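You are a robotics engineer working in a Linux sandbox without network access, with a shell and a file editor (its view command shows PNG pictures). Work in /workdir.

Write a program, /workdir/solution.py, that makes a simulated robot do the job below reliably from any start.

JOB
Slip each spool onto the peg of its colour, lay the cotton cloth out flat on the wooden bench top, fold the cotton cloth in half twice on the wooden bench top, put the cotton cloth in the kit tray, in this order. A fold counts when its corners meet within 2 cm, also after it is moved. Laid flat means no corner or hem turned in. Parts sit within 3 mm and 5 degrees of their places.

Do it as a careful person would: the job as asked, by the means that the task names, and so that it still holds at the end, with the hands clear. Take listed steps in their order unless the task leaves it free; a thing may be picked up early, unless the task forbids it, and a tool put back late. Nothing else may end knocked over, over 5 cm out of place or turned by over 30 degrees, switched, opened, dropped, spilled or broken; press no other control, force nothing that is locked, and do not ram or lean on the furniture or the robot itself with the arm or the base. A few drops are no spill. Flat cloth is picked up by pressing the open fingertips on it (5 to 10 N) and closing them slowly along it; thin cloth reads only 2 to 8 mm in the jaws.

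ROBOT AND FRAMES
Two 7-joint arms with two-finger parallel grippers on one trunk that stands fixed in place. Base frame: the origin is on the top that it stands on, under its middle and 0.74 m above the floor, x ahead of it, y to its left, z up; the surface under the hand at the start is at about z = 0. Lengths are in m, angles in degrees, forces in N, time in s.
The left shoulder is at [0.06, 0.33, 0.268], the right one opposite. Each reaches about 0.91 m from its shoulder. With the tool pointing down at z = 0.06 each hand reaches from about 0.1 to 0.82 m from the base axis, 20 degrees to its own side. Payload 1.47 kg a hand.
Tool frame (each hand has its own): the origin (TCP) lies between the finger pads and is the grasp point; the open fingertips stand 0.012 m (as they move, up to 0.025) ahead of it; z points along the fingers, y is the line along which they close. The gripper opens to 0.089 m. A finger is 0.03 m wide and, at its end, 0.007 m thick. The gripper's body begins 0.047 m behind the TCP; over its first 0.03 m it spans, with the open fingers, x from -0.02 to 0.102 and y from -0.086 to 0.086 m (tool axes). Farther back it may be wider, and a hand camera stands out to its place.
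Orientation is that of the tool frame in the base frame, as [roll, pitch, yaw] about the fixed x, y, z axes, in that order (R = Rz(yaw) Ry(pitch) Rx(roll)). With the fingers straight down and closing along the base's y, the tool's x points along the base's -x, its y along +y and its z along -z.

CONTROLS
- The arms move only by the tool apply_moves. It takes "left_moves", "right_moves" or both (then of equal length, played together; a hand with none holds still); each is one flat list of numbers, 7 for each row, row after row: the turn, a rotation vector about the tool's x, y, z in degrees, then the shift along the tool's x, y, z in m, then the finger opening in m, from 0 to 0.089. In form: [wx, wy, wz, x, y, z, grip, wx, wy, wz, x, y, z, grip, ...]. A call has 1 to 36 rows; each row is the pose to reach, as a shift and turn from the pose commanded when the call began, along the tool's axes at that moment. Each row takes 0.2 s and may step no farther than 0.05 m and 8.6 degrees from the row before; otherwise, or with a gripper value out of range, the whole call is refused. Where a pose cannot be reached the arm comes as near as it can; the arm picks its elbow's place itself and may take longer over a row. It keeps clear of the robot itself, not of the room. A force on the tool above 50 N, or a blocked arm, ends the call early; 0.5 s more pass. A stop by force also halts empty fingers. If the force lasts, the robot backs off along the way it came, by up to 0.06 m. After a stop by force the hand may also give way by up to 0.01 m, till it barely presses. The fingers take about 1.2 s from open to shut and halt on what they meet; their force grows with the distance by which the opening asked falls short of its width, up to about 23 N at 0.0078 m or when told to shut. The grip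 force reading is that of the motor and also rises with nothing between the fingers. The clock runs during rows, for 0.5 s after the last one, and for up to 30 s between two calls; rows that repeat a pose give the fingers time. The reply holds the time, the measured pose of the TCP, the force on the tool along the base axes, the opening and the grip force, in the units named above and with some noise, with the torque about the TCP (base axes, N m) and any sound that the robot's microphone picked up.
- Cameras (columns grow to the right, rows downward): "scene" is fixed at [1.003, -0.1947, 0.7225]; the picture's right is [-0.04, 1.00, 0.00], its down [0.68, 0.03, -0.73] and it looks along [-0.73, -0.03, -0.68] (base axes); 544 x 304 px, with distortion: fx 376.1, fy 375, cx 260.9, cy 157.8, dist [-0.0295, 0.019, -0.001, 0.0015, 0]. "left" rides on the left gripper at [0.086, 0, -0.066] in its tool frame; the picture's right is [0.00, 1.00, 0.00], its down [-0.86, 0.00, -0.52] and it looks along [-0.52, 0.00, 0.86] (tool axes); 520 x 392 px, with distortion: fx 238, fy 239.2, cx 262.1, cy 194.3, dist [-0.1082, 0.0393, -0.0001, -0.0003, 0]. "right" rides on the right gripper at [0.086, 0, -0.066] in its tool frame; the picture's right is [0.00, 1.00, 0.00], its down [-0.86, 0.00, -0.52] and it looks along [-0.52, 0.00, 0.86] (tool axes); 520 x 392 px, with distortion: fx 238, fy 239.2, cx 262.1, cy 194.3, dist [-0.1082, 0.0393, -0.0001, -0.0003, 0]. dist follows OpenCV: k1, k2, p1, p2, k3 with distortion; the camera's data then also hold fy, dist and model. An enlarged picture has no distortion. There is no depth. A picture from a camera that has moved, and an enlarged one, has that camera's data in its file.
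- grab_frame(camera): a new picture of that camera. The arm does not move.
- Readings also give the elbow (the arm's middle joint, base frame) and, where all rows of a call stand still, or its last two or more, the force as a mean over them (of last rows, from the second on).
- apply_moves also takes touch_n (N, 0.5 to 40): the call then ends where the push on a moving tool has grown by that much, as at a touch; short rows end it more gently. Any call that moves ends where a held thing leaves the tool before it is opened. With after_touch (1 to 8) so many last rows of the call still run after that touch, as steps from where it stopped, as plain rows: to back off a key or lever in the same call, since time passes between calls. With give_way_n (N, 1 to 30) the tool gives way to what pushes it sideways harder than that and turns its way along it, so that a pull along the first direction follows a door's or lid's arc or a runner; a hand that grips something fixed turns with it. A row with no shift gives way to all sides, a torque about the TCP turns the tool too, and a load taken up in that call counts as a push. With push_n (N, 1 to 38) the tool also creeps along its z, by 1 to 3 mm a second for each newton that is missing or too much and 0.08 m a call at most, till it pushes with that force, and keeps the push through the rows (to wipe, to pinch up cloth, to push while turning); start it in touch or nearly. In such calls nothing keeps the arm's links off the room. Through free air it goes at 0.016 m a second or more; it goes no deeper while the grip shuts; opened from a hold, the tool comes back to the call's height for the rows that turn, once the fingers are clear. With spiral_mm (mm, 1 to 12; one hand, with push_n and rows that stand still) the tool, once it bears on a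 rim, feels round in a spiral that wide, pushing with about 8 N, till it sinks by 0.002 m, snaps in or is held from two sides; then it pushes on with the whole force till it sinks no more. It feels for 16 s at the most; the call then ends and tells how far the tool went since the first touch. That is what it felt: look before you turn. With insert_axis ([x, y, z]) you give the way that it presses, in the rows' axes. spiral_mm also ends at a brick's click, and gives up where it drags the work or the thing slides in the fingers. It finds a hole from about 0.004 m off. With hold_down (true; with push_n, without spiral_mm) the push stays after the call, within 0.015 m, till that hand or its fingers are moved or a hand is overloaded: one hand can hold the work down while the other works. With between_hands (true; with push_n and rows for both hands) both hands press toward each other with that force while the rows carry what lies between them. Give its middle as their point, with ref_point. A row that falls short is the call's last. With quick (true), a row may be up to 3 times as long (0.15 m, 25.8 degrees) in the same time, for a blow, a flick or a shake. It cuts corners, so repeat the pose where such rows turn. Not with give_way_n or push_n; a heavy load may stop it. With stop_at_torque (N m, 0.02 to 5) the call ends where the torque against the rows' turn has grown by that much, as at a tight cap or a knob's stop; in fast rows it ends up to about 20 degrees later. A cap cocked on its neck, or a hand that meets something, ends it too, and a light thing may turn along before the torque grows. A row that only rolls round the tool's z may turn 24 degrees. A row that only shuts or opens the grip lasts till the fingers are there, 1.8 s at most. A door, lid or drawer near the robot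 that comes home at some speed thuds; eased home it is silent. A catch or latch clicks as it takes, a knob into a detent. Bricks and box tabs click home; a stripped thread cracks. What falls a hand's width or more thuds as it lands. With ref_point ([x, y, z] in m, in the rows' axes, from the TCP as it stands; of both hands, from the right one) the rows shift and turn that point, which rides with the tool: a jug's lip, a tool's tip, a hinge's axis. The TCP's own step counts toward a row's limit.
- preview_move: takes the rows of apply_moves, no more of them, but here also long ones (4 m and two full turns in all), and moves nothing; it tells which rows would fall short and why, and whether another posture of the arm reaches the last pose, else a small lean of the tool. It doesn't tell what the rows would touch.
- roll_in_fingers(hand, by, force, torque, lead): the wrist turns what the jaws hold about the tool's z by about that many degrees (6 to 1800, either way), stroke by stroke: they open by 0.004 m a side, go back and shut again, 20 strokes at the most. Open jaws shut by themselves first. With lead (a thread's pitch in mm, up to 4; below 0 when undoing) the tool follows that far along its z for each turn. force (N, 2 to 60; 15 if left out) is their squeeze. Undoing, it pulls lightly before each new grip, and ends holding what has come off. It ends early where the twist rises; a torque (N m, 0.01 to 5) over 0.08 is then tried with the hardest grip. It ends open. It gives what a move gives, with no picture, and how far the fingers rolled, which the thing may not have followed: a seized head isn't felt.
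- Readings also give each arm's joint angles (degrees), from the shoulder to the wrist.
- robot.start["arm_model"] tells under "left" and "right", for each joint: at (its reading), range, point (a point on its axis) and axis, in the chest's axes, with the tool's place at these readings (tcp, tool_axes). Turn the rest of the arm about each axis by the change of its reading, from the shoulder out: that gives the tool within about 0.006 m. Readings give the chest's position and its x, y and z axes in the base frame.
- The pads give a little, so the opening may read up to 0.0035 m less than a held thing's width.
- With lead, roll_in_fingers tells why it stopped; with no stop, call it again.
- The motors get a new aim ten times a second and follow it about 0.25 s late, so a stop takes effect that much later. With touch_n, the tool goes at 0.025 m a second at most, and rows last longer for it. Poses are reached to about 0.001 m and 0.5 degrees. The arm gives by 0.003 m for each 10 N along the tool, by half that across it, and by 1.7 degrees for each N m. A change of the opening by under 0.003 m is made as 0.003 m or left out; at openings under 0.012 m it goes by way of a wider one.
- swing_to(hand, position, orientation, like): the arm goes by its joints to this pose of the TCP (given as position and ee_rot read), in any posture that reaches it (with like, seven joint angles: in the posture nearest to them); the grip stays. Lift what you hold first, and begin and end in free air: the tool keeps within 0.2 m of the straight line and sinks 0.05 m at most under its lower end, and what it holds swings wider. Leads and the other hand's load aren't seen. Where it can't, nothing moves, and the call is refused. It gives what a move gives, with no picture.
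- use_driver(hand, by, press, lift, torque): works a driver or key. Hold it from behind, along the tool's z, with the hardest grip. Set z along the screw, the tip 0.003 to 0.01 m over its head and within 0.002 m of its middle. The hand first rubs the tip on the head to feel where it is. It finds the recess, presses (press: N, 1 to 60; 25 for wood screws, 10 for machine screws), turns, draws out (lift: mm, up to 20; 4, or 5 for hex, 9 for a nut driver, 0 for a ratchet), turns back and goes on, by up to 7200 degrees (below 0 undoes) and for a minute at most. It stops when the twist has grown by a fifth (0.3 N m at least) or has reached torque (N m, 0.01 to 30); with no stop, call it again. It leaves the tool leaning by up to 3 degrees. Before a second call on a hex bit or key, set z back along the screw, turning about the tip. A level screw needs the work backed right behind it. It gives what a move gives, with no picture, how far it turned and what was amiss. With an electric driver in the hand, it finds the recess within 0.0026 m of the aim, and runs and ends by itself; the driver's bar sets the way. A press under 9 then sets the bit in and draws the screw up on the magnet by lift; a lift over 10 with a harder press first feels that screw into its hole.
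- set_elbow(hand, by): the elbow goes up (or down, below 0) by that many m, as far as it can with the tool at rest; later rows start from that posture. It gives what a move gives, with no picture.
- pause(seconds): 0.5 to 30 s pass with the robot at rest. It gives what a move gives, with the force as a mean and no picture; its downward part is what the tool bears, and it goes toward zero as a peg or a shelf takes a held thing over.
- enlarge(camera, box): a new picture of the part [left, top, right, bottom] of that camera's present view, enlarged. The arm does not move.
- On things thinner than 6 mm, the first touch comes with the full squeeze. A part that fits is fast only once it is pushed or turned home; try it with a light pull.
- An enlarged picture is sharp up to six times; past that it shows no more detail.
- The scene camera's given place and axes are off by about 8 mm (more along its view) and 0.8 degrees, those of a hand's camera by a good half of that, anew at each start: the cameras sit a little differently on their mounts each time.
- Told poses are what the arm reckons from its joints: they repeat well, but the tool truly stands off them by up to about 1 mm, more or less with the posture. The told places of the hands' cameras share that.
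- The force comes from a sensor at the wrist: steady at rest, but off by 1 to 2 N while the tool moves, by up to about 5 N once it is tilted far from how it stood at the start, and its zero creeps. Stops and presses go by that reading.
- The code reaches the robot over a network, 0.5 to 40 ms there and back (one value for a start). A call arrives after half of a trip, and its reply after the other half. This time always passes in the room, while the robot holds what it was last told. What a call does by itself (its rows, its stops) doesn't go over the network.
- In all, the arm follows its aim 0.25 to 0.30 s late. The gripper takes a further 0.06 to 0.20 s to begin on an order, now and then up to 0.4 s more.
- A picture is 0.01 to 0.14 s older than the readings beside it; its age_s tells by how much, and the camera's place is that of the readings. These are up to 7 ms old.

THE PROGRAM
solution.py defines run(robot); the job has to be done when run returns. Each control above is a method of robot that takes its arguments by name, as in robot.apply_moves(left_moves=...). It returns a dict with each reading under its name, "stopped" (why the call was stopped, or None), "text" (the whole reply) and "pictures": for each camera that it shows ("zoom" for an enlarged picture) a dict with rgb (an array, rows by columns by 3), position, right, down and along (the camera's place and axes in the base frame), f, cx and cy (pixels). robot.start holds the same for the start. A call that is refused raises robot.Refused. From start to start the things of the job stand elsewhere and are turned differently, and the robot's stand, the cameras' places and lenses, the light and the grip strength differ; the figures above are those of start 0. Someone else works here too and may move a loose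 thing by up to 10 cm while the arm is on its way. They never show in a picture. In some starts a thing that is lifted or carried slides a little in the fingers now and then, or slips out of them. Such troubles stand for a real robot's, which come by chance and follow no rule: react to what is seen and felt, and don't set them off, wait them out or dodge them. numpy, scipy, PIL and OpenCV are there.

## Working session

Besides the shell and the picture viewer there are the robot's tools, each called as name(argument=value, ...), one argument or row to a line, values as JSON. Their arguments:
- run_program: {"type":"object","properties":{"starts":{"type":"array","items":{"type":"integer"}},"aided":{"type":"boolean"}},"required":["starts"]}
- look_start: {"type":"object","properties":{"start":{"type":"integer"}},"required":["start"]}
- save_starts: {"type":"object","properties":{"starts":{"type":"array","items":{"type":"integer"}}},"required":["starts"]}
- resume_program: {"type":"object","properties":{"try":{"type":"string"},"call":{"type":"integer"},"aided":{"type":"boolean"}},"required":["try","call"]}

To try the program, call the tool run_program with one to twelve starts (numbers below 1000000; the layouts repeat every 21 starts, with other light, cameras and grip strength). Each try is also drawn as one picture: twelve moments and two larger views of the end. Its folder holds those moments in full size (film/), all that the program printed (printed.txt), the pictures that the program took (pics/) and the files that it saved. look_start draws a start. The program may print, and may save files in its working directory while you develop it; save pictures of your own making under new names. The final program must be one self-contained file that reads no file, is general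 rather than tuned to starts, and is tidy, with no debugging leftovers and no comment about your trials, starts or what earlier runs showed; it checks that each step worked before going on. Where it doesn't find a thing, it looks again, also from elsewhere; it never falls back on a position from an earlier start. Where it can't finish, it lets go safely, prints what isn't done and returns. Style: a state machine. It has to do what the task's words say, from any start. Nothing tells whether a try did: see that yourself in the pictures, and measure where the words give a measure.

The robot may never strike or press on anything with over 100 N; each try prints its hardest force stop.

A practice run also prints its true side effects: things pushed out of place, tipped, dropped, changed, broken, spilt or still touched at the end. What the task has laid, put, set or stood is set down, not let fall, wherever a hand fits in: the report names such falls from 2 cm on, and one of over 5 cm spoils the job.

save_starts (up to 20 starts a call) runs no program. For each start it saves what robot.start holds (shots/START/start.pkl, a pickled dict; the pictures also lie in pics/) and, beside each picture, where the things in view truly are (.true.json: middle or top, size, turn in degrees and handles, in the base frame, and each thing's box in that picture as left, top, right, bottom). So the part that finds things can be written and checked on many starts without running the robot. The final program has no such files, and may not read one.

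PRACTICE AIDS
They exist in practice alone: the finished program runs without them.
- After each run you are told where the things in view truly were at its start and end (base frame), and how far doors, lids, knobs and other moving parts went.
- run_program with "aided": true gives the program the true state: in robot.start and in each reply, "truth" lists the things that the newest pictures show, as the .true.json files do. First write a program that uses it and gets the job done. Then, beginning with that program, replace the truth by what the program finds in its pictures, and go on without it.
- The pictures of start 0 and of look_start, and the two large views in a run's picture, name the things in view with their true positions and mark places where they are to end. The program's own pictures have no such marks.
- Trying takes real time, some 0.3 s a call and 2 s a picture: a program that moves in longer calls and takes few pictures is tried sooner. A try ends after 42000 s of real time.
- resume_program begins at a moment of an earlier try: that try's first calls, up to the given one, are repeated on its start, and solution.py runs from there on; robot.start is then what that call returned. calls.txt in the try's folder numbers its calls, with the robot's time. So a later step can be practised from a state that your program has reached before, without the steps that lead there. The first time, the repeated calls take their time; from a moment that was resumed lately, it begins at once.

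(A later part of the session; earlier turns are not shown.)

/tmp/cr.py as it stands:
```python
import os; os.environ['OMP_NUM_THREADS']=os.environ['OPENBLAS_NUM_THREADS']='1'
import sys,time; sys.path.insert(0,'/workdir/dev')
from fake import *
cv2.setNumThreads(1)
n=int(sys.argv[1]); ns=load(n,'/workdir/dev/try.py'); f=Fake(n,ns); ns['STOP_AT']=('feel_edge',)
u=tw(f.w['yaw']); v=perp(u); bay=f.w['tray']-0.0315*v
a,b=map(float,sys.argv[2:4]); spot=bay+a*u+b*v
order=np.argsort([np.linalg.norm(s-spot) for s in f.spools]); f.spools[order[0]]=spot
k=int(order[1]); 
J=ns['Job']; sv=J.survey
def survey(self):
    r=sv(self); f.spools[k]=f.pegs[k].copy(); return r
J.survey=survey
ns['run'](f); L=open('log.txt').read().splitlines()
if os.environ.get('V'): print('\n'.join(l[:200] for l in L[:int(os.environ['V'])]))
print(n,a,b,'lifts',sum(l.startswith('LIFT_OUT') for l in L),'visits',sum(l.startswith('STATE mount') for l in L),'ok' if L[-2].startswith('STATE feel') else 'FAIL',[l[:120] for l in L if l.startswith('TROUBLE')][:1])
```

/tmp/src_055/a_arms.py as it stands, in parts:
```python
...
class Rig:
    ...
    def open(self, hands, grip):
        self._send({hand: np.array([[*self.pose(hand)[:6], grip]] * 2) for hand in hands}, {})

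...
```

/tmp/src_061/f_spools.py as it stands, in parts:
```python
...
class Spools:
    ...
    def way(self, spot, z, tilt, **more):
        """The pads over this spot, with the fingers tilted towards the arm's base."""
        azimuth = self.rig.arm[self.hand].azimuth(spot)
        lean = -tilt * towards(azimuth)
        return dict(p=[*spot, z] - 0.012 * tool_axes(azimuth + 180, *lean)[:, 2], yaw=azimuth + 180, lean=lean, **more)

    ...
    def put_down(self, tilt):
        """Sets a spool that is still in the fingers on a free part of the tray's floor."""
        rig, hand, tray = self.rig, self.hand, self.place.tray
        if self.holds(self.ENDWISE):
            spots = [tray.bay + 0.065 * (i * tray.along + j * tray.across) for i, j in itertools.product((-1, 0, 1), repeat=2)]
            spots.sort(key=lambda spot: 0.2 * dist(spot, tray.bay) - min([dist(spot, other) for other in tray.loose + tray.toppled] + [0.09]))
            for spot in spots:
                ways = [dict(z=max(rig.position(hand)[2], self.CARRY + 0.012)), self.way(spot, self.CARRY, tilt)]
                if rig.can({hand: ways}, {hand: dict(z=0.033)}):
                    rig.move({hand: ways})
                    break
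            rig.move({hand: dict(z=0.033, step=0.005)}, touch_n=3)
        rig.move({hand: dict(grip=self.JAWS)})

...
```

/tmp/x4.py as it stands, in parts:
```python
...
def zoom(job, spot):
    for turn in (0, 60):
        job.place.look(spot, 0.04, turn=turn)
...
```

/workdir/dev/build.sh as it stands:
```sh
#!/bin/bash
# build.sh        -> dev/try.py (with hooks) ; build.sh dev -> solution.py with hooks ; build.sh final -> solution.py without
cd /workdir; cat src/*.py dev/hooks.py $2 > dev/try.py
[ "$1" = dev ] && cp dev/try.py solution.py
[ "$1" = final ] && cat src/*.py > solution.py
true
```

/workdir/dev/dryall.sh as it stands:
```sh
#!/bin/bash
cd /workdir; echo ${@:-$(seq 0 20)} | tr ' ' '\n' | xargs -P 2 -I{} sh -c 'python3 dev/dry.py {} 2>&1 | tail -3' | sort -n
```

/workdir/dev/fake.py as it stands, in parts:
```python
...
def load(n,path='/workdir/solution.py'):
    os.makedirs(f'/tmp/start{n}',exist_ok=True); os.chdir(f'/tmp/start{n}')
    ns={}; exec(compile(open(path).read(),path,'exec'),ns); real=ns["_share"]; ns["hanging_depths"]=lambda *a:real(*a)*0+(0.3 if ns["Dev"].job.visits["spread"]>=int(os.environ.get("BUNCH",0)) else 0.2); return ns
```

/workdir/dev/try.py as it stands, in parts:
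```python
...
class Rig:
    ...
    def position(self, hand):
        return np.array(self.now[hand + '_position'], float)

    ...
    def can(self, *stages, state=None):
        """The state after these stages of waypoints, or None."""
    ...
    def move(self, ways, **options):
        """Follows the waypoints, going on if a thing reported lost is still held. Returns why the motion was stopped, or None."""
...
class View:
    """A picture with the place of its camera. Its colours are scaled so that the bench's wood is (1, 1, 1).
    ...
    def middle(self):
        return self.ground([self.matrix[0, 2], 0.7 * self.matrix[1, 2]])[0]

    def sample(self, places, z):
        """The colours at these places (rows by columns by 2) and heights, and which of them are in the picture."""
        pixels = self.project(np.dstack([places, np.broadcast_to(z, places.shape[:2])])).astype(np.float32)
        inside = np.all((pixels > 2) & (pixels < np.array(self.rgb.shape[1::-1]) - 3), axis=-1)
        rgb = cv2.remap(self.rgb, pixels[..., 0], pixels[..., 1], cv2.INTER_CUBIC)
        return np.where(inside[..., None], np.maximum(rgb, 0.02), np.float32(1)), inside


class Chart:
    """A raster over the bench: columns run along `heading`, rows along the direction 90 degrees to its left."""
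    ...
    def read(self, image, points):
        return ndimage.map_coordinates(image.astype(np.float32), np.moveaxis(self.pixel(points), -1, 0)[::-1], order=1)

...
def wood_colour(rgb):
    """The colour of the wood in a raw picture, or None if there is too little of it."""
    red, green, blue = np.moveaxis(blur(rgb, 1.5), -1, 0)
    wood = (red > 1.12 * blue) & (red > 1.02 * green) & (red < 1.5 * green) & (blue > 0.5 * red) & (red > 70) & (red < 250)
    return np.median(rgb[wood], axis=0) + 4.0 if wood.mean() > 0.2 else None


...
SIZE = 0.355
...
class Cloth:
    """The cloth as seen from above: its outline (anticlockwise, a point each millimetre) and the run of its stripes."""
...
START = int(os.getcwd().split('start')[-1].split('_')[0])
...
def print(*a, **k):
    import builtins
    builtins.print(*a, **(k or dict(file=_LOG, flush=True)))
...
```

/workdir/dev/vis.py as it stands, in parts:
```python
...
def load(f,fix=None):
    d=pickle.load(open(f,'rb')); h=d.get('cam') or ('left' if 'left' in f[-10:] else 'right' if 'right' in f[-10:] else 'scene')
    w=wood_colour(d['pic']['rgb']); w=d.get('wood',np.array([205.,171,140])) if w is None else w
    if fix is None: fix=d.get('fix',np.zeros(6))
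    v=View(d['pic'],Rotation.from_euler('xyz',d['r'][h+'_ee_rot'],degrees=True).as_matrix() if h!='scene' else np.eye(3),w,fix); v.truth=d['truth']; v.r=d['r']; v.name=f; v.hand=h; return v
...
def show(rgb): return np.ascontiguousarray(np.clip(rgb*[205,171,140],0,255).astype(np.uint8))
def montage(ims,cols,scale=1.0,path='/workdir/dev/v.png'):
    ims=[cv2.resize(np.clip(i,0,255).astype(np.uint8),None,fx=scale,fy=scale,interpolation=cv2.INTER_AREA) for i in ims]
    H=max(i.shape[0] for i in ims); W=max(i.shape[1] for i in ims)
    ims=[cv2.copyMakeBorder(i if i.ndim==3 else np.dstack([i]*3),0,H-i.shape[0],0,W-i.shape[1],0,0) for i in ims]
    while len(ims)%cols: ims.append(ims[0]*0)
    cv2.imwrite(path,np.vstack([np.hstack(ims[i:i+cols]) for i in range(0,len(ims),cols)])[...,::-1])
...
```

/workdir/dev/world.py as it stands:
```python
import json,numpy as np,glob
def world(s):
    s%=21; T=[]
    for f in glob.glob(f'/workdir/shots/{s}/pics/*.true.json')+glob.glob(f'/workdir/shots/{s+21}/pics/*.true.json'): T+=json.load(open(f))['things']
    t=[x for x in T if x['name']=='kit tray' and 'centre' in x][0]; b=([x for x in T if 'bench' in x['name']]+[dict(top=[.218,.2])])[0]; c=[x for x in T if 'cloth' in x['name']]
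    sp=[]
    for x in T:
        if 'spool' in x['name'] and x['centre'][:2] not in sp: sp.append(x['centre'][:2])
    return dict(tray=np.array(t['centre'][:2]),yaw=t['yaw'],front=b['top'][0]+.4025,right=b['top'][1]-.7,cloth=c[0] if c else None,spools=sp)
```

```bash
cd /workdir; python3 - <<'E'
p='src/f_spools.py'; s=open(p).read()
old=s[s.index("            for spot in spots:\n                ways = [dict(z=max("):s.index("            rig.move({hand: dict(z=0.033, step=0.005)}, touch_n=3)")]
new='''            for more, spot in itertools.product((0, 8, 16), spots):
                ways = [dict(z=max(rig.position(hand)[2], self.CARRY + 0.012), ease=True), self.way(spot, self.CARRY, tilt + more)]
                if rig.can({hand: ways}, {hand: dict(z=0.033)}):
                    rig.move({hand: ways})
                    break
'''
s=s.replace(old,new); open(p,'w').write(s)
E
dev/build.sh x /tmp/x.py; python3 /tmp/cr.py 12 0.003 0.09
time (for n in $(seq 0 20); do for p in "0.003 0.095" "0.095 0.095" "-0.095 0.095"; do echo $n $p; done; done | xargs -P 2 -L1 sh -c 'mkdir -p /tmp/cr; timeout 200 python3 /tmp/cr.py $0 $1 $2 2>&1 | tail -1' > /tmp/cr.out) 2>&1 | grep real; sort -n /tmp/cr.out | cut -c1-200
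```

```text
12 0.003 0.09 lifts 1 visits 3 ok []
0 -0.095 0.095 lifts 1 visits 3 ok []
0 0.003 0.095 lifts 1 visits 3 ok []
0 0.095 0.095 lifts 1 visits 3 FAIL []
1 -0.095 0.095 lifts 1 visits 3 ok []
1 0.003 0.095 lifts 1 visits 3 ok []
1 0.095 0.095 lifts 1 visits 3 ok []
2 -0.095 0.095 lifts 1 visits 3 ok []
2 0.003 0.095 lifts 1 visits 2 ok []
2 0.095 0.095 lifts 1 visits 2 ok []
3 -0.095 0.095 lifts 1 visits 3 ok []
3 0.003 0.095 lifts 1 visits 3 ok []
3 0.095 0.095 lifts 1 visits 4 ok []
4 -0.095 0.095 lifts 1 visits 3 ok []
4 0.003 0.095 lifts 1 visits 3 ok []
4 0.095 0.095 lifts 0 visits 0 ok []
5 -0.095 0.095 lifts 1 visits 2 ok []
5 0.003 0.095 lifts 0 visits 0 ok []
5 0.095 0.095 lifts 1 visits 2 FAIL []
6 -0.095 0.095 lifts 1 visits 3 ok []
6 0.003 0.095 lifts 1 visits 3 ok []
6 0.095 0.095 lifts 1 visits 3 ok []
7 -0.095 0.095 lifts 1 visits 2 ok []
7 0.003 0.095 lifts 1 visits 3 ok []
7 0.095 0.095 lifts 1 visits 2 ok []
8 -0.095 0.095 lifts 1 visits 3 ok []
8 0.003 0.095 lifts 1 visits 2 ok []
8 0.095 0.095 lifts 1 visits 2 ok []
9 -0.095 0.095 lifts 1 visits 3 ok []
9 0.003 0.095 lifts 1 visits 3 ok []
9 0.095 0.095 lifts 1 visits 3 ok []
10 -0.095 0.095 lifts 1 visits 3 ok []
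10 0.003 0.095 lifts 1 visits 3 ok []
10 0.095 0.095 lifts 1 visits 3 ok []
11 -0.095 0.095 lifts 1 visits 3 ok []
11 0.003 0.095 lifts 1 visits 3 ok []
11 0.095 0.095 lifts 1 visits 3 ok []
12 -0.095 0.095 lifts 1 visits 3 ok []
12 0.003 0.095 lifts 1 visits 3 ok []
12 0.095 0.095 lifts 0 visits 1 ok []
13 -0.095 0.095 lifts 1 visits 4 ok []
13 0.003 0.095 lifts 0 visits 1 ok []
13 0.095 0.095 lifts 1 visits 3 ok []
14 -0.095 0.095 lifts 1 visits 3 ok []
14 0.003 0.095 lifts 1 visits 3 ok []
14 0.095 0.095 lifts 0 visits 1 ok []
15 -0.095 0.095 lifts 1 visits 3 FAIL []
15 0.003 0.095 lifts 0 visits 1 ok []
15 0.095 0.095 lifts 1 visits 3 ok []
16 -0.095 0.095 lifts 1 visits 3 ok []
16 0.003 0.095 lifts 1 visits 3 ok []
16 0.095 0.095 lifts 0 visits 1 ok []
17 -0.095 0.095 lifts 1 visits 3 FAIL []
17 0.003 0.095 lifts 0 visits 1 ok []
17 0.095 0.095 lifts 1 visits 3 ok []
18 -0.095 0.095 lifts 1 visits 3 ok []
18 0.003 0.095 lifts 1 visits 3 ok []
18 0.095 0.095 lifts 0 visits 1 ok []
19 -0.095 0.095 lifts 1 visits 3 ok []
19 0.003 0.095 lifts 1 visits 3 ok []
19 0.095 0.095 lifts 1 visits 3 ok []
20 -0.095 0.095 lifts 1 visits 3 ok []
20 0.003 0.095 lifts 1 visits 3 ok []
20 0.095 0.095 lifts 0 visits 0 ok []
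real	6m32.463s
user	11m41.568s
sys	0m20.092s
```

```bash
cd /workdir; sed -i "s#os.makedirs(f'/tmp/start{n}',exist_ok=True); os.chdir(f'/tmp/start{n}')#d=f'/tmp/start{n}'+os.environ.get('SUFFIX',''); os.makedirs(d,exist_ok=True); os.chdir(d)#" dev/fake.py
sed -i "s#^n=int(sys.argv\[1\]); ns=load#os.environ['SUFFIX']='_'+'_'.join(sys.argv[2:4]); n=int(sys.argv[1]); ns=load#" /tmp/cr.py
cat > /tmp/spread.py <<'E'
import numpy as np
C={400:[[0.275,0.459,0.008],[0.274,0.458,0.008],[0.28,0.457,0.007],[0.273,0.456,0.009]],401:[[0.386,0.447,0.007],[0.388,0.448,0.007],[0.38,0.445,0.017],[0.38,0.448,0.007]],402:[[0.27,0.446,0.009],[0.271,0.445,0.008],[0.274,0.444,0.007],[0.269,0.447,0.011]],403:[[0.318,0.449,0.007],[0.316,0.449,0.01],[0.315,0.449,0.009],[0.316,0.449,0.008]],404:[[0.275,0.403,0.012],[0.276,0.411,0.007],[0.274,0.409,0.007],[0.276,0.407,0.008]],405:[[0.311,0.443,0.009],[0.312,0.442,0.01],[0.317,0.443,0.007],[0.312,0.447,0.008]],406:[[0.374,0.323,0.008],[0.367,0.316,0.008],[0.368,0.316,0.007],[0.371,0.323,0.008]],407:[[0.301,0.427,0.009],[0.303,0.43,0.007],[0.298,0.429,0.007],[0.302,0.428,0.008]],408:[[0.276,0.393,0.015],[0.277,0.399,0.007],[0.271,0.396,0.008],[0.27,0.393,0.008]],409:[[0.323,0.402,0.008],[0.321,0.401,0.008],[0.322,0.4,0.007],[0.322,0.401,0.009]],410:[[0.372,0.442,0.013],[0.367,0.445,0.013],[0.372,0.446,0.007],[0.367,0.443,0.014]]}
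print({k:round(1000*max(np.linalg.norm(np.subtract(a,b)) for a in c for b in c)) for k,c in C.items()})
E
python3 /tmp/spread.py
python3 - <<'E'
import cv2,glob,numpy as np
ims=[]
for s in range(400,411):
    f=sorted(glob.glob(f'/workdir/runs/061_start{s}/pics/*zoom.png'))[-1]
    i=cv2.imread(f); i=cv2.resize(i,(400,int(400*i.shape[0]/i.shape[1]))); i=cv2.copyMakeBorder(i[:330],0,max(330-i.shape[0],0),0,0,0); cv2.putText(i,str(s),(4,18),0,0.6,(0,0,0),2); ims.append(i)
ims.append(ims[0]*0)
cv2.imwrite('/workdir/dev/v1.png',np.vstack([np.hstack(ims[k:k+4]) for k in (0,4,8)]))
E
(for p in "0.003 0.095" "0.095 0.095" "-0.095 0.095"; do for n in $(seq 0 20); do echo $n $p; done; done | xargs -P 2 -L1 sh -c 'timeout 200 python3 /tmp/cr.py $0 $1 $2 2>&1 | tail -1' > /tmp/cr.out); sort -n /tmp/cr.out | grep -v "lifts 1 visits 3 ok \[\]" | cut -c1-200; wc -l /tmp/cr.out
```

```text
{400: 7, 401: 13, 402: 7, 403: 4, 404: 9, 405: 6, 406: 10, 407: 5, 408: 10, 409: 2, 410: 9}
63 /tmp/cr.out
```

View /workdir/dev/v1.png

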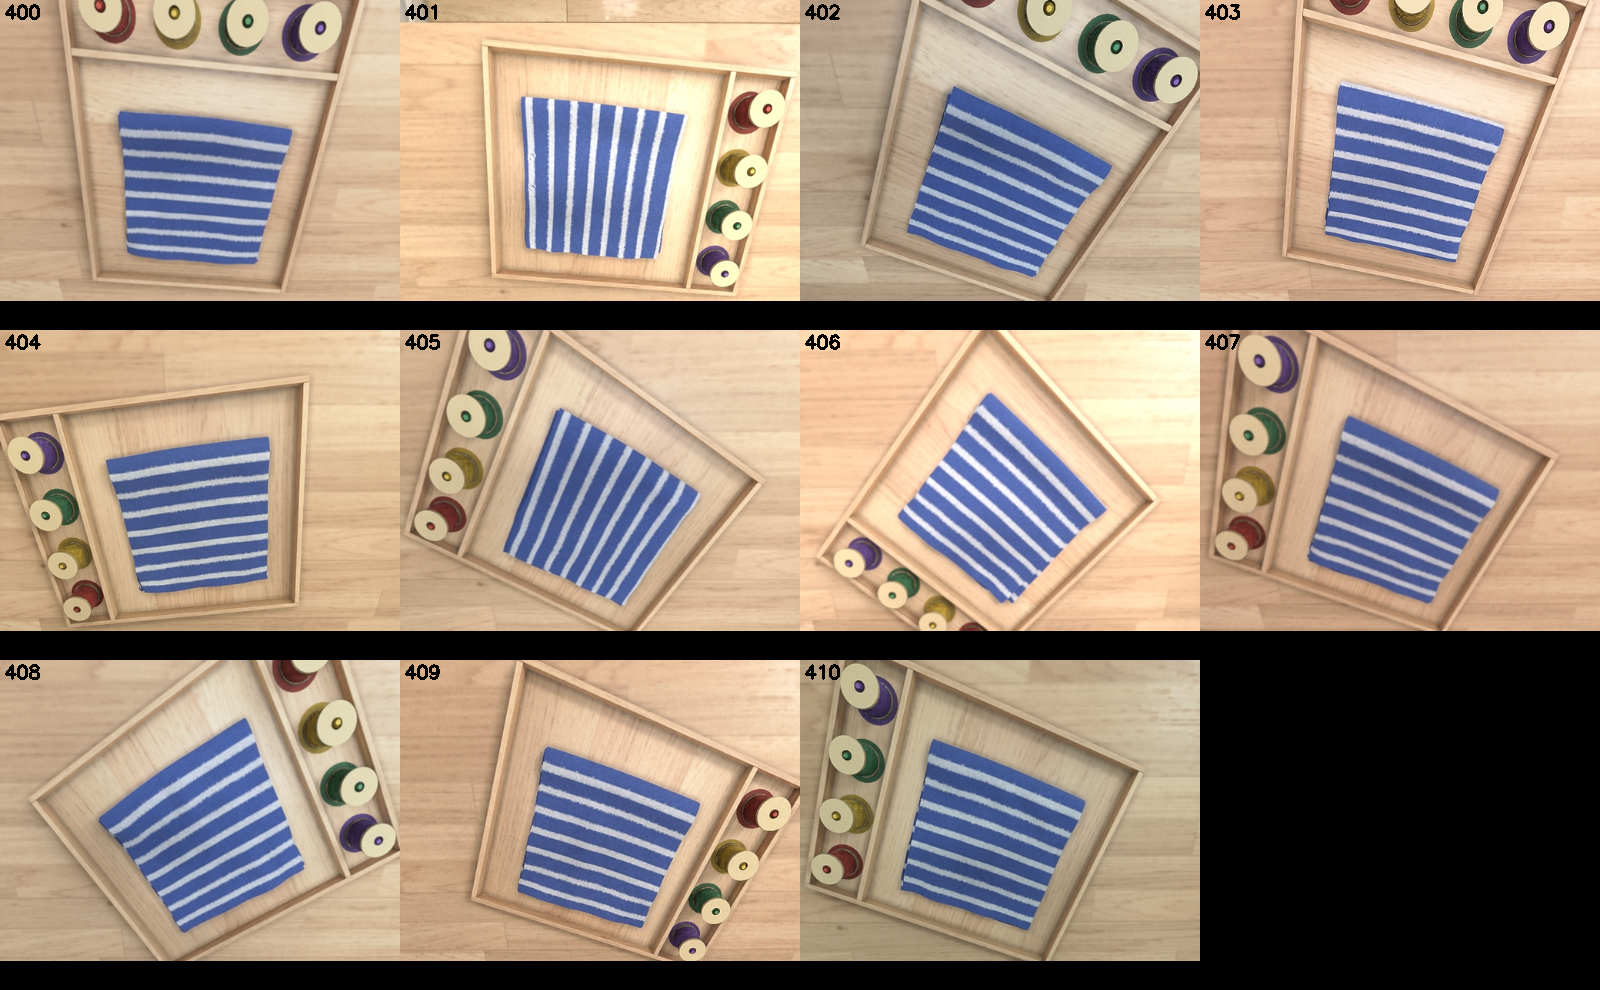

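```bash
cd /workdir; (for p in "0.095 -0.095" "-0.095 -0.095"; do for n in 0 3 5 6 7 10 12 15 17 19; do echo $n $p; done; done | xargs -P 2 -L1 sh -c 'timeout 200 python3 /tmp/cr.py $0 $1 $2 2>&1 | tail -1' > /tmp/cr.out); sort -n /tmp/cr.out | grep -v "lifts 1 visits 3 ok \[\]" | cut -c1-200; wc -l /tmp/cr.out; TOPPLE=40 dev/dryall.sh 12 7 18 2; dev/build.sh final; diff runs/061_start411/solution.py solution.py; python3 -c "import ast;ast.parse(open('/workdir/solution.py').read());print('parses')"
```

```text
20 /tmp/cr.out
2 VMMMME.S.h.m.1.b.2.r.b.T.F sim 356.9 cpu 21 The job is done.
7 VMMMME.S.h.m.1.b.2.r.b.T.F sim 375.2 cpu 20 The job is done.
12 VMMMME.S.h.m.1.b.2.r.b.T.F sim 365.6 cpu 19 The job is done.
18 VMMMME.S.h.m.1.b.2.r.b.T.F sim 367.7 cpu 22 The job is done.
1281,1282c1281,1282
<             for spot in spots:
<                 ways = [dict(z=max(rig.position(hand)[2], self.CARRY + 0.012)), self.way(spot, self.CARRY, tilt)]
---
>             for more, spot in itertools.product((0, 8, 16), spots):
>                 ways = [dict(z=max(rig.position(hand)[2], self.CARRY + 0.012), ease=True), self.way(spot, self.CARRY, tilt + more)]
parses
```

run_program(
  starts=[412,413,414,415,416,417,418,419,420,421,422,432],
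  aided=false,
)

```text
start 412: the program ran to its end; ended at 409 s after 216 calls; force stops 0; side effects: none; picture: runs/062_start412/film.png
truly, at the start (base frame, m): twine spool middle [0.283, 0.325, 0.027], turned 45.0 degrees; twine spool middle [0.361, 0.262, 0.027], turned 45.0 degrees; twine spool middle [0.382, 0.41, 0.027], turned 45.0 degrees; twine spool middle [0.435, 0.322, 0.027], turned 45.0 degrees; cotton cloth middle [0.273, -0.382, 0.024], its own corners [[0.189, -0.459, 0.008], [0.281, -0.423, 0.001], [0.37, -0.452, 0.028], [0.225, -0.333, 0.001]], 25% lying open; wooden bench top top [0.218, 0.18, 0.0], turned 90.0 degrees; kit tray top [0.367, 0.326, 0.006], turned -135.0 degrees; kit tray middle [0.389, 0.304, 0.025], turned -135.0 degrees
truly, at the end (base frame, m): twine spool middle [0.543, 0.278, 0.027], turned 39.0 degrees; twine spool middle [0.499, 0.236, 0.027], turned 46.0 degrees; twine spool middle [0.458, 0.194, 0.027], turned 12.0 degrees; twine spool middle [0.415, 0.15, 0.027], turned 20.0 degrees; cotton cloth middle [0.355, 0.338, 0.012], its own corners [[0.348, 0.448, 0.014], [0.357, 0.445, 0.014], [0.353, 0.447, 0.014], [0.35, 0.448, 0.014]], 23% lying open; wooden bench top top [0.218, 0.18, 0.0], turned 90.0 degrees; kit tray top [0.366, 0.326, 0.006], turned -135.0 degrees; kit tray middle [0.389, 0.304, 0.025], turned -135.0 degrees
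The job is done.

start 413: the program ran to its end; ended at 374 s after 200 calls; force stops 0; side effects: none; picture: runs/062_start413/film.png
truly, at the start (base frame, m): twine spool middle [0.331, 0.387, 0.027], turned 12.0 degrees; twine spool middle [0.361, 0.292, 0.027], turned 12.0 degrees; twine spool middle [0.46, 0.405, 0.027], turned 12.0 degrees; twine spool middle [0.456, 0.302, 0.027], turned 12.0 degrees; cotton cloth middle [0.286, -0.321, 0.022], its own corners [[0.246, -0.44, 0.001], [0.325, -0.354, 0.001], [0.424, -0.346, 0.023], [0.196, -0.218, 0.001]], 28% lying open; wooden bench top top [0.218, 0.13, 0.0], turned 90.0 degrees; kit tray top [0.401, 0.343, 0.006], turned -168.0 degrees; kit tray middle [0.408, 0.312, 0.025], turned -168.0 degrees
truly, at the end (base frame, m): twine spool middle [0.525, 0.206, 0.027], turned -15.0 degrees; twine spool middle [0.466, 0.195, 0.027], turned 1.0 degrees; twine spool middle [0.408, 0.181, 0.027], turned -21.0 degrees; twine spool middle [0.349, 0.169, 0.027], turned -14.0 degrees; cotton cloth middle [0.394, 0.337, 0.013], its own corners [[0.301, 0.402, 0.023], [0.311, 0.403, 0.021], [0.305, 0.401, 0.021], [0.301, 0.401, 0.024]], 23% lying open; wooden bench top top [0.218, 0.13, 0.0], turned 90.0 degrees; kit tray top [0.403, 0.343, 0.006], turned -168.0 degrees; kit tray middle [0.41, 0.312, 0.025], turned -168.0 degrees
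The job is done.

start 414: the program ran to its end; ended at 448 s after 249 calls; force stops 0; side effects: none; picture: runs/062_start414/film.png
truly, at the start (base frame, m): twine spool middle [0.415, 0.229, 0.027], turned -158.0 degrees; twine spool middle [0.369, 0.318, 0.027], turned -158.0 degrees; twine spool middle [0.291, 0.19, 0.027], turned -158.0 degrees; twine spool middle [0.277, 0.292, 0.027], turned -158.0 degrees; cotton cloth middle [0.278, -0.383, 0.021], its own corners [[0.177, -0.444, 0.001], [0.288, -0.44, 0.003], [0.342, -0.483, 0.012], [0.278, -0.264, 0.001]], 23% lying open; wooden bench top top [0.167, 0.13, 0.0], turned 90.0 degrees; kit tray top [0.338, 0.261, 0.006], turned 22.0 degrees; kit tray middle [0.326, 0.29, 0.025], turned 22.0 degrees
truly, at the end (base frame, m): twine spool middle [0.199, 0.377, 0.027], turned -124.0 degrees; twine spool middle [0.254, 0.398, 0.027], turned -137.0 degrees; twine spool middle [0.31, 0.42, 0.027], turned -108.0 degrees; twine spool middle [0.366, 0.443, 0.027], turned -128.0 degrees; cotton cloth middle [0.35, 0.267, 0.009], its own corners [[0.41, 0.365, 0.007], [0.41, 0.364, 0.012], [0.411, 0.362, 0.011], [0.411, 0.367, 0.012]], 26% lying open; wooden bench top top [0.167, 0.13, 0.0], turned 90.0 degrees; kit tray top [0.339, 0.262, 0.006], turned 21.0 degrees; kit tray middle [0.328, 0.291, 0.025], turned 21.0 degrees
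The job is done.

start 415: the program ran to its end; ended at 374 s after 200 calls; force stops 0; side effects: none; picture: runs/062_start415/film.png
truly, at the start (base frame, m): twine spool middle [0.522, 0.371, 0.027], turned -109.0 degrees; twine spool middle [0.424, 0.394, 0.027], turned -109.0 degrees; twine spool middle [0.469, 0.251, 0.027], turned -109.0 degrees; twine spool middle [0.383, 0.308, 0.027], turned -109.0 degrees; cotton cloth middle [0.28, -0.369, 0.024], its own corners [[0.223, -0.485, 0.004], [0.303, -0.405, 0.005], [0.37, -0.405, 0.027], [0.203, -0.293, 0.001]], 26% lying open; wooden bench top top [0.218, 0.18, 0.0], turned 90.0 degrees; kit tray top [0.447, 0.333, 0.006], turned 71.0 degrees
truly, at the end (base frame, m): twine spool middle [0.27, 0.302, 0.027], turned -122.0 degrees; twine spool middle [0.29, 0.358, 0.027], turned -112.0 degrees; twine spool middle [0.31, 0.415, 0.027], turned -80.0 degrees; twine spool middle [0.329, 0.472, 0.027], turned -77.0 degrees; cotton cloth middle [0.44, 0.336, 0.009], its own corners [[0.387, 0.442, 0.007], [0.385, 0.434, 0.007], [0.388, 0.44, 0.007], [0.386, 0.442, 0.008]], 26% lying open; wooden bench top top [0.218, 0.18, 0.0], turned 90.0 degrees; kit tray top [0.449, 0.334, 0.006], turned 71.0 degrees; kit tray middle [0.419, 0.344, 0.025], turned 71.0 degrees
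The job is done.

start 416: the program ran to its end; ended at 394 s after 212 calls; force stops 0; side effects: none; picture: runs/062_start416/film.png
truly, at the start (base frame, m): twine spool middle [0.265, 0.216, 0.027], turned 92.0 degrees; twine spool middle [0.364, 0.23, 0.027], turned 92.0 degrees; twine spool middle [0.269, 0.346, 0.027], turned 92.0 degrees; twine spool middle [0.37, 0.326, 0.027], turned 92.0 degrees; cotton cloth middle [0.297, -0.401, 0.023], its own corners [[0.195, -0.486, 0.018], [0.284, -0.458, 0.036], [0.349, -0.481, 0.003], [0.255, -0.304, 0.001]], 23% lying open; wooden bench top top [0.218, 0.13, 0.0], turned 90.0 degrees; kit tray top [0.321, 0.279, 0.006], turned -88.0 degrees
truly, at the end (base frame, m): twine spool middle [0.477, 0.372, 0.027], turned 127.0 degrees; twine spool middle [0.479, 0.312, 0.027], turned 107.0 degrees; twine spool middle [0.482, 0.252, 0.027], turned 70.0 degrees; twine spool middle [0.484, 0.192, 0.027], turned 75.0 degrees; cotton cloth middle [0.313, 0.279, 0.009], its own corners [[0.22, 0.353, 0.008], [0.223, 0.355, 0.009], [0.222, 0.352, 0.007], [0.221, 0.351, 0.007]], 26% lying open; wooden bench top top [0.218, 0.13, 0.0], turned 90.0 degrees; kit tray top [0.323, 0.277, 0.006], turned -88.0 degrees; kit tray middle [0.354, 0.278, 0.025], turned -88.0 degrees
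The job is done.

start 417: the program ran to its end; ended at 1067 s after 547 calls; force stops 0; side effects: none; picture: runs/062_start417/film.png
truly, at the start (base frame, m): twine spool middle [0.365, 0.255, 0.027], turned 91.0 degrees; twine spool middle [0.465, 0.266, 0.027], turned 91.0 degrees; twine spool middle [0.373, 0.385, 0.027], turned 91.0 degrees; twine spool middle [0.473, 0.361, 0.027], turned 91.0 degrees; cotton cloth middle [0.3, -0.35, 0.021], its own corners [[0.192, -0.432, 0.012], [0.308, -0.413, 0.025], [0.425, -0.452, 0.001], [0.263, -0.254, 0.001]], 30% lying open; wooden bench top top [0.218, 0.18, 0.0], turned 90.0 degrees; kit tray top [0.423, 0.315, 0.006], turned -89.0 degrees; kit tray middle [0.454, 0.316, 0.025], turned -89.0 degrees
truly, at the end (base frame, m): twine spool middle [0.58, 0.409, 0.027], turned 113.0 degrees; twine spool middle [0.582, 0.348, 0.027], turned 103.0 degrees; twine spool middle [0.582, 0.289, 0.027], turned 76.0 degrees; twine spool middle [0.583, 0.228, 0.027], turned 75.0 degrees; cotton cloth middle [0.417, 0.315, 0.009], its own corners [[0.33, 0.396, 0.015], [0.333, 0.397, 0.013], [0.333, 0.397, 0.008], [0.335, 0.397, 0.007]], 26% lying open; wooden bench top top [0.218, 0.18, 0.0], turned 90.0 degrees; kit tray top [0.423, 0.316, 0.006], turned -89.0 degrees; kit tray middle [0.454, 0.316, 0.025], turned -89.0 degrees
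The job is done.

start 418: the program ran to its end; ended at 377 s after 206 calls; force stops 0; side effects: none; picture: runs/062_start418/film.png
truly, at the start (base frame, m): twine spool middle [0.308, 0.254, 0.027], turned 75.0 degrees; twine spool middle [0.407, 0.237, 0.027], turned 75.0 degrees; twine spool middle [0.353, 0.377, 0.027], turned 75.0 degrees; twine spool middle [0.442, 0.326, 0.027], turned 75.0 degrees; cotton cloth middle [0.301, -0.375, 0.021], its own corners [[0.231, -0.491, 0.01], [0.314, -0.42, 0.018], [0.417, -0.435, 0.001], [0.249, -0.281, 0.001]], 29% lying open; wooden bench top top [0.218, 0.13, 0.0], turned 90.0 degrees; kit tray top [0.381, 0.296, 0.006], turned -106.0 degrees; kit tray middle [0.411, 0.288, 0.025], turned -106.0 degrees
truly, at the end (base frame, m): twine spool middle [0.557, 0.337, 0.027], turned 93.0 degrees; twine spool middle [0.54, 0.28, 0.027], turned 83.0 degrees; twine spool middle [0.524, 0.221, 0.027], turned 52.0 degrees; twine spool middle [0.507, 0.163, 0.027], turned 54.0 degrees; cotton cloth middle [0.369, 0.296, 0.009], its own corners [[0.312, 0.402, 0.008], [0.31, 0.398, 0.007], [0.311, 0.398, 0.007], [0.315, 0.402, 0.009]], 26% lying open; wooden bench top top [0.218, 0.13, 0.0], turned 90.0 degrees; kit tray top [0.38, 0.294, 0.006], turned -106.0 degrees; kit tray middle [0.41, 0.286, 0.025], turned -106.0 degrees
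The job is done.

start 419: the program ran to its end; ended at 364 s after 200 calls; force stops 0; side effects: none; picture: runs/062_start419/film.png
truly, at the start (base frame, m): twine spool middle [0.507, 0.232, 0.027], turned 170.0 degrees; twine spool middle [0.514, 0.332, 0.027], turned 170.0 degrees; twine spool middle [0.38, 0.264, 0.027], turned 170.0 degrees; twine spool middle [0.422, 0.358, 0.027], turned 170.0 degrees; cotton cloth middle [0.284, -0.3, 0.026], its own corners [[0.187, -0.368, 0.001], [0.284, -0.344, 0.02], [0.389, -0.386, 0.002], [0.233, -0.181, 0.001]], 28% lying open; wooden bench top top [0.218, 0.18, 0.0], turned 90.0 degrees; kit tray top [0.458, 0.3, 0.006], turned -10.0 degrees; kit tray middle [0.463, 0.331, 0.025], turned -10.0 degrees
truly, at the end (base frame, m): twine spool middle [0.399, 0.482, 0.027], turned -155.0 degrees; twine spool middle [0.458, 0.47, 0.027], turned -173.0 degrees; twine spool middle [0.517, 0.459, 0.027], turned -165.0 degrees; twine spool middle [0.576, 0.448, 0.027], turned 177.0 degrees; cotton cloth middle [0.453, 0.314, 0.009], its own corners [[0.385, 0.412, 0.008], [0.389, 0.409, 0.007], [0.392, 0.409, 0.007], [0.382, 0.411, 0.008]], 26% lying open; wooden bench top top [0.218, 0.18, 0.0], turned 90.0 degrees; kit tray top [0.458, 0.308, 0.006], turned -11.0 degrees; kit tray middle [0.464, 0.339, 0.025], turned -11.0 degrees
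The job is done.

start 420: the program ran to its end; ended at 1214 s after 624 calls; force stops 0; side effects: none; picture: runs/062_start420/film.png
truly, at the start (base frame, m): twine spool middle [0.4, 0.128, 0.027], turned -14.0 degrees; twine spool middle [0.386, 0.028, 0.027], turned -14.0 degrees; twine spool middle [0.524, 0.087, 0.027], turned -14.0 degrees; twine spool middle [0.476, -0.004, 0.027], turned -14.0 degrees; cotton cloth middle [0.205, -0.63, 0.023], its own corners [[0.118, -0.717, 0.009], [0.224, -0.697, 0.001], [0.267, -0.711, 0.032], [0.175, -0.555, 0.001]], 27% lying open; wooden bench top top [0.217, -0.12, 0.0], turned 90.0 degrees; kit tray top [0.444, 0.057, 0.006], turned 166.0 degrees; kit tray middle [0.437, 0.026, 0.025], turned 166.0 degrees
truly, at the end (base frame, m): twine spool middle [0.488, -0.124, 0.027], turned 62.0 degrees; twine spool middle [0.431, -0.11, 0.027], turned 40.0 degrees; twine spool middle [0.372, -0.095, 0.027], turned 46.0 degrees; twine spool middle [0.314, -0.08, 0.027], turned 57.0 degrees; cotton cloth middle [0.403, -0.588, 0.011], its own corners [[0.32, -0.496, 0.013], [0.356, -0.782, 0.025], [0.434, -0.524, 0.006], [0.403, -0.403, 0.006]], 43% lying open; wooden bench top top [0.217, -0.12, 0.0], turned 90.0 degrees; kit tray top [0.44, 0.052, 0.006], turned 166.0 degrees; kit tray middle [0.432, 0.021, 0.025], turned 166.0 degrees
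spread: no safe path
Not done: cloth laid quite flat, cloth folded twice, cloth in the tray

start 421: the program ran to its end; ended at 391 s after 203 calls; force stops 0; side effects: none; picture: runs/062_start421/film.png
truly, at the start (base frame, m): twine spool middle [0.298, 0.312, 0.027], turned 86.0 degrees; twine spool middle [0.398, 0.315, 0.027], turned 86.0 degrees; twine spool middle [0.316, 0.441, 0.027], turned 86.0 degrees; twine spool middle [0.414, 0.41, 0.027], turned 86.0 degrees; cotton cloth middle [0.325, -0.259, 0.025], its own corners [[0.236, -0.337, 0.003], [0.325, -0.317, 0.025], [0.4, -0.356, 0.001], [0.31, -0.148, 0.001]], 26% lying open; kit tray top [0.36, 0.368, 0.006], turned -94.0 degrees; kit tray middle [0.391, 0.366, 0.025], turned -94.0 degrees
truly, at the end (base frame, m): twine spool middle [0.528, 0.441, 0.027], turned 105.0 degrees; twine spool middle [0.523, 0.382, 0.027], turned 95.0 degrees; twine spool middle [0.518, 0.321, 0.027], turned 71.0 degrees; twine spool middle [0.513, 0.262, 0.027], turned 66.0 degrees; cotton cloth middle [0.346, 0.37, 0.012], its own corners [[0.285, 0.461, 0.025], [0.279, 0.461, 0.023], [0.29, 0.462, 0.025], [0.282, 0.459, 0.024]], 23% lying open; wooden bench top top [0.218, 0.23, 0.0], turned 90.0 degrees; kit tray top [0.362, 0.364, 0.006], turned -94.0 degrees; kit tray middle [0.394, 0.361, 0.025], turned -94.0 degrees
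The job is done.

start 422: the program ran to its end; ended at 440 s after 232 calls; force stops 0; side effects: none; picture: runs/062_start422/film.png
truly, at the start (base frame, m): twine spool middle [0.406, 0.414, 0.027], turned -5.0 degrees; twine spool middle [0.407, 0.313, 0.027], turned -5.0 degrees; twine spool middle [0.535, 0.392, 0.027], turned -5.0 degrees; twine spool middle [0.501, 0.295, 0.027], turned -5.0 degrees; cotton cloth middle [0.31, -0.317, 0.024], its own corners [[0.234, -0.409, 0.004], [0.303, -0.358, 0.022], [0.433, -0.393, 0.01], [0.286, -0.225, 0.001]], 25% lying open; wooden bench top top [0.218, 0.18, 0.0], turned 90.0 degrees; kit tray top [0.461, 0.35, 0.006], turned 175.0 degrees; kit tray middle [0.458, 0.319, 0.025], turned 175.0 degrees
truly, at the end (base frame, m): twine spool middle [0.536, 0.179, 0.027], turned -32.0 degrees; twine spool middle [0.477, 0.184, 0.027], turned -21.0 degrees; twine spool middle [0.417, 0.19, 0.027], turned -34.0 degrees; twine spool middle [0.357, 0.195, 0.027], turned -24.0 degrees; cotton cloth middle [0.456, 0.347, 0.009], its own corners [[0.377, 0.436, 0.009], [0.375, 0.436, 0.009], [0.379, 0.435, 0.007], [0.379, 0.435, 0.008]], 26% lying open; wooden bench top top [0.218, 0.18, 0.0], turned 90.0 degrees; kit tray top [0.461, 0.345, 0.006], turned 175.0 degrees; kit tray middle [0.459, 0.314, 0.025], turned 175.0 degrees
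The job is done.

start 432: the program ran to its end; ended at 378 s after 200 calls; force stops 0; side effects: none; picture: runs/062_start432/film.png
truly, at the start (base frame, m): twine spool middle [0.453, 0.334, 0.027], turned -102.0 degrees; twine spool middle [0.353, 0.344, 0.027], turned -102.0 degrees; twine spool middle [0.417, 0.208, 0.027], turned -102.0 degrees; twine spool middle [0.324, 0.253, 0.027], turned -102.0 degrees; cotton cloth middle [0.312, -0.343, 0.026], its own corners [[0.224, -0.427, 0.013], [0.313, -0.405, 0.001], [0.407, -0.431, 0.004], [0.303, -0.241, 0.001]], 24% lying open; wooden bench top top [0.218, 0.18, 0.0], turned 90.0 degrees; kit tray top [0.384, 0.287, 0.006], turned 78.0 degrees
truly, at the end (base frame, m): twine spool middle [0.211, 0.228, 0.027], turned -137.0 degrees; twine spool middle [0.224, 0.287, 0.027], turned -119.0 degrees; twine spool middle [0.235, 0.345, 0.027], turned -77.0 degrees; twine spool middle [0.248, 0.404, 0.027], turned -62.0 degrees; cotton cloth middle [0.373, 0.284, 0.009], its own corners [[0.313, 0.385, 0.009], [0.306, 0.383, 0.009], [0.31, 0.382, 0.007], [0.31, 0.386, 0.01]], 26% lying open; wooden bench top top [0.218, 0.18, 0.0], turned 90.0 degrees; kit tray top [0.385, 0.285, 0.006], turned 78.0 degrees; kit tray middle [0.354, 0.291, 0.025], turned 78.0 degrees
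The job is done.
```

```bash
cd /workdir; python3 - <<'E'
import cv2,glob,numpy as np
ims=[]
for s in list(range(412,423))+[432]:
    f=sorted(glob.glob(f'/workdir/runs/062_start{s}/pics/*zoom.png'))[-1]
    i=cv2.imread(f); i=cv2.resize(i,(400,int(400*i.shape[0]/i.shape[1]))); i=cv2.copyMakeBorder(i[:330],0,max(330-i.shape[0],0),0,0,0); cv2.putText(i,str(s),(4,18),0,0.6,(0,0,0),2); ims.append(i)
cv2.imwrite('/workdir/dev/v1.png',np.vstack([np.hstack(ims[k:k+4]) for k in (0,4,8)]))
E
ls runs/062_start421/film; ls runs/062_start420/pics | grep zoom.png | wc -l
```

```text
00_0s.png
01_25s.png
02_43s.png
03_64s.png
04_87s.png
05_114s.png
06_141s.png
07_170s.png
08_213s.png
09_273s.png
10_324s.png
11_391s.png
67
```

View /workdir/dev/v1.png

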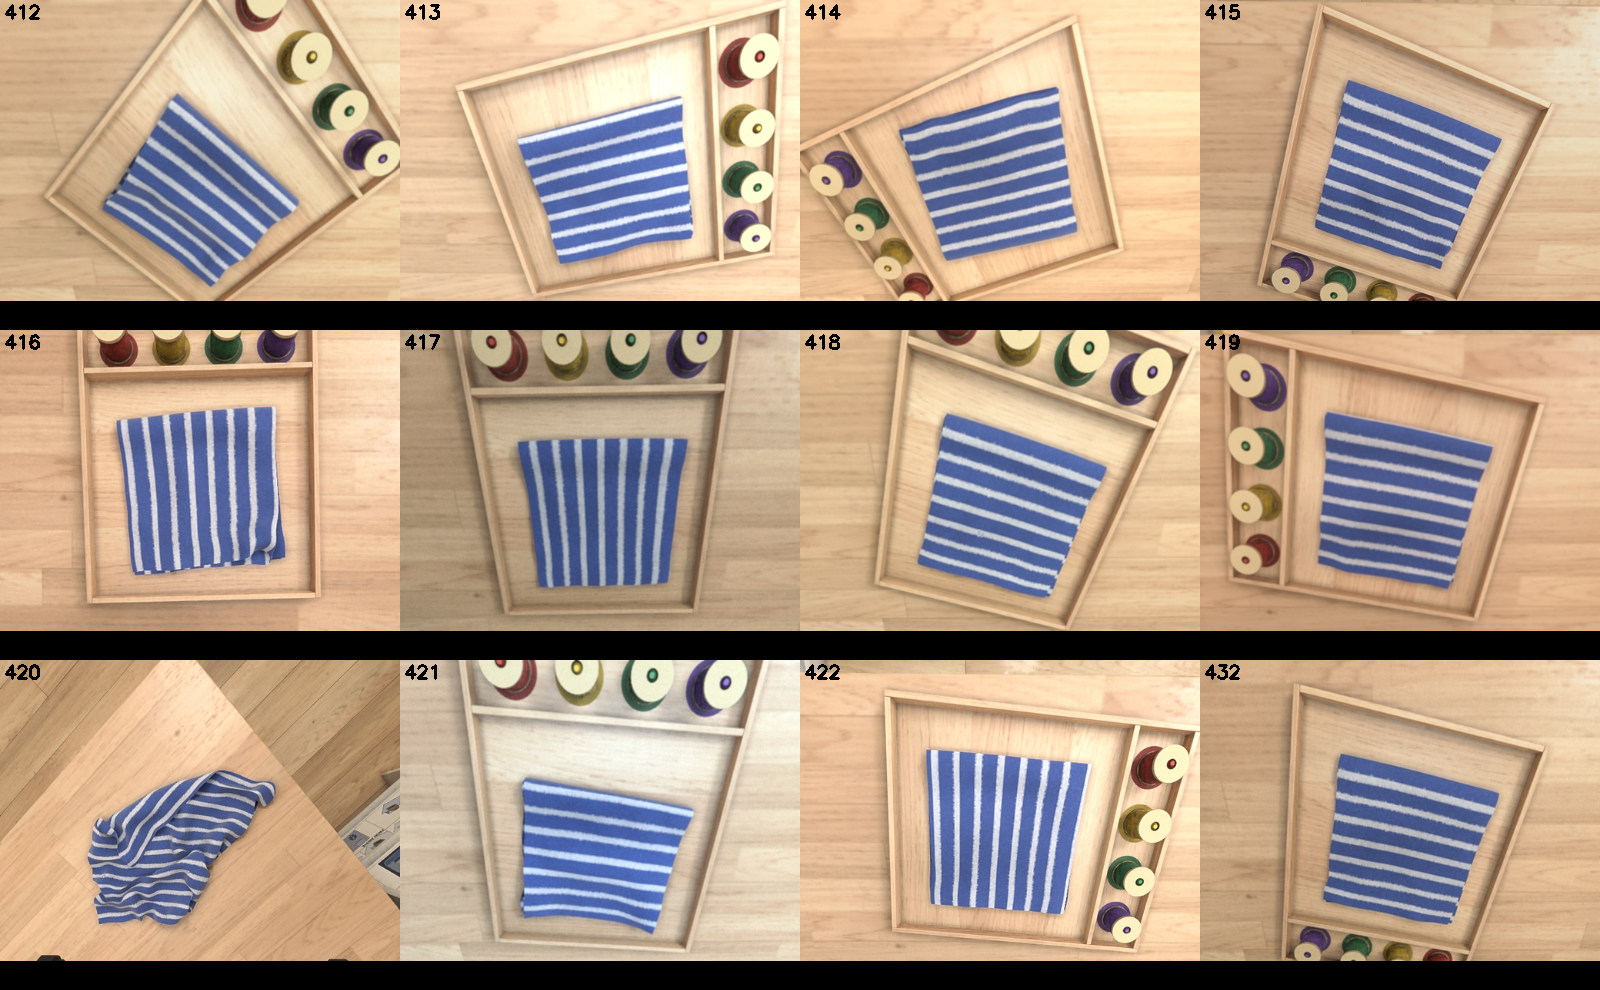

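View /workdir/runs/062_start421/film.png

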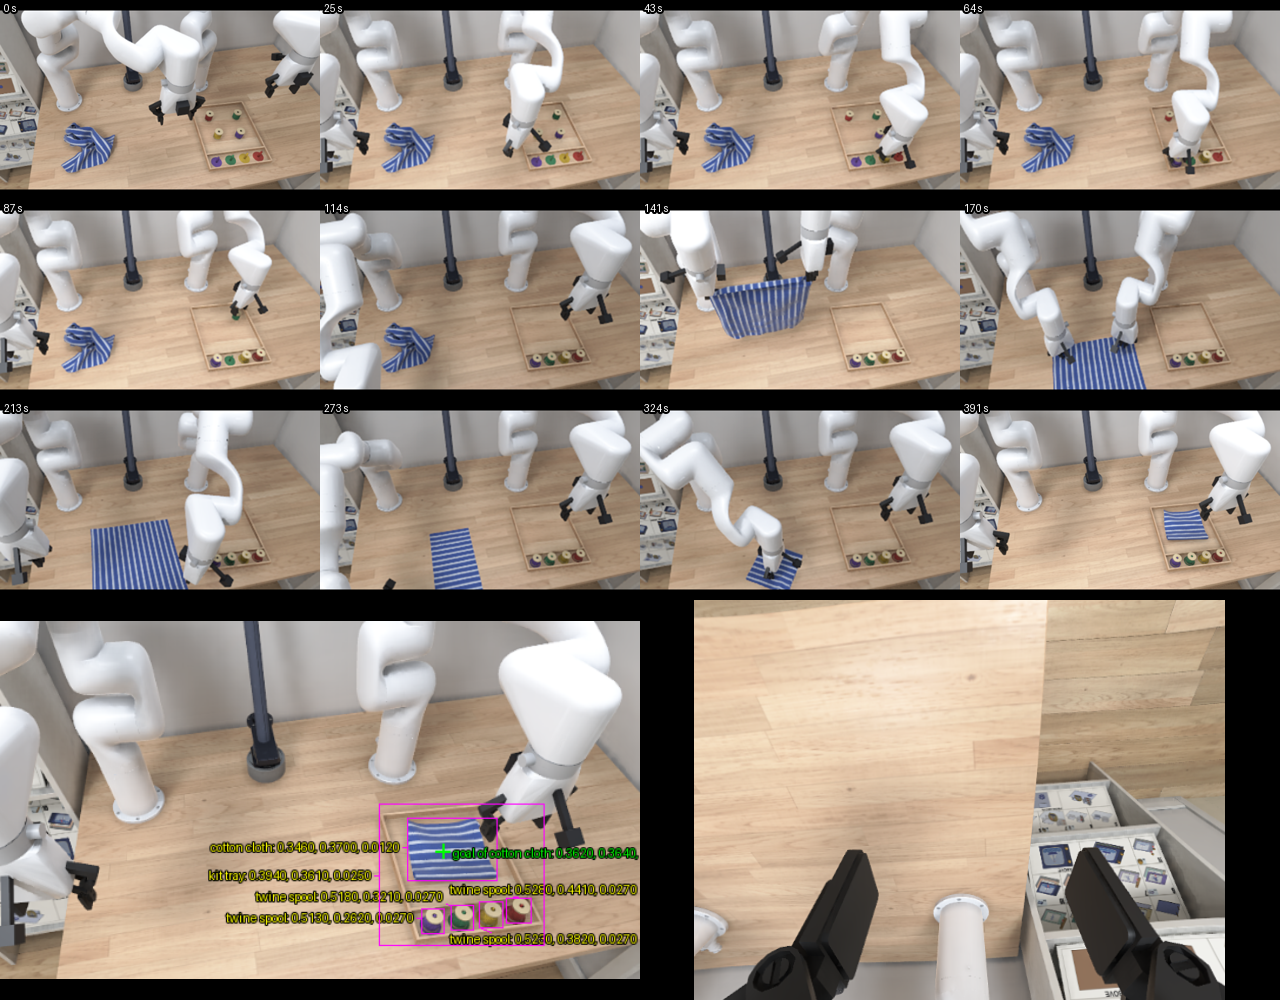

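```bash
cd /workdir/dev; cat > pics.py <<'E'
# pics.py RUN START first cols scale [last]: rectified top views of an unhooked try's zoom pictures
from vis import *
from PIL import Image
run,s,first,cols,sc=sys.argv[1],sys.argv[2],int(sys.argv[3]),int(sys.argv[4]),float(sys.argv[5]); last=int(sys.argv[6]) if len(sys.argv)>6 else 999
half=float(os.environ.get('HALF',0.27)); ims=[]
def zoom(f):
    j=json.load(open(f[:-4]+'.json')); pic={k:(np.array(v) if isinstance(v,list) else v) for k,v in j.items()}; pic['rgb']=np.array(Image.open(f).convert('RGB'))
    w=wood_colour(pic['rgb']); return View(pic,np.eye(3),np.array([205.,171,140]) if w is None else w,np.zeros(6))
for f in sorted(glob.glob(f'/workdir/runs/{run}_start{s}/pics/*zoom.png'))[first:last]:
    v=zoom(f)
    try: c=Cloth(v,v.middle(),0.4); mid=c.centre; a=c.area/SIZE**2
    except Trouble: continue
    if os.environ.get('MID'): mid=np.array(eval(os.environ['MID']))
    ch=Chart(mid,half,half/230,-90); im=show(v.sample(ch.points,0.003 if half>0.2 else 0.01)[0])[::-1].copy()
    cv2.putText(im,f"{f[-12:-9]} a{a:.2f} {np.round(c.centre*1000).astype(int).tolist()}",(3,26),0,0.9,(0,0,0),2); ims.append(im)
montage(ims,cols,sc)
E
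HALF=0.12 python3 pics.py 062 416 -2 2 1.4; cp v.png v1.png; MID=0.42,-0.52 HALF=0.33 python3 pics.py 062 420 9 10 0.41
```

```text
(no output)
```

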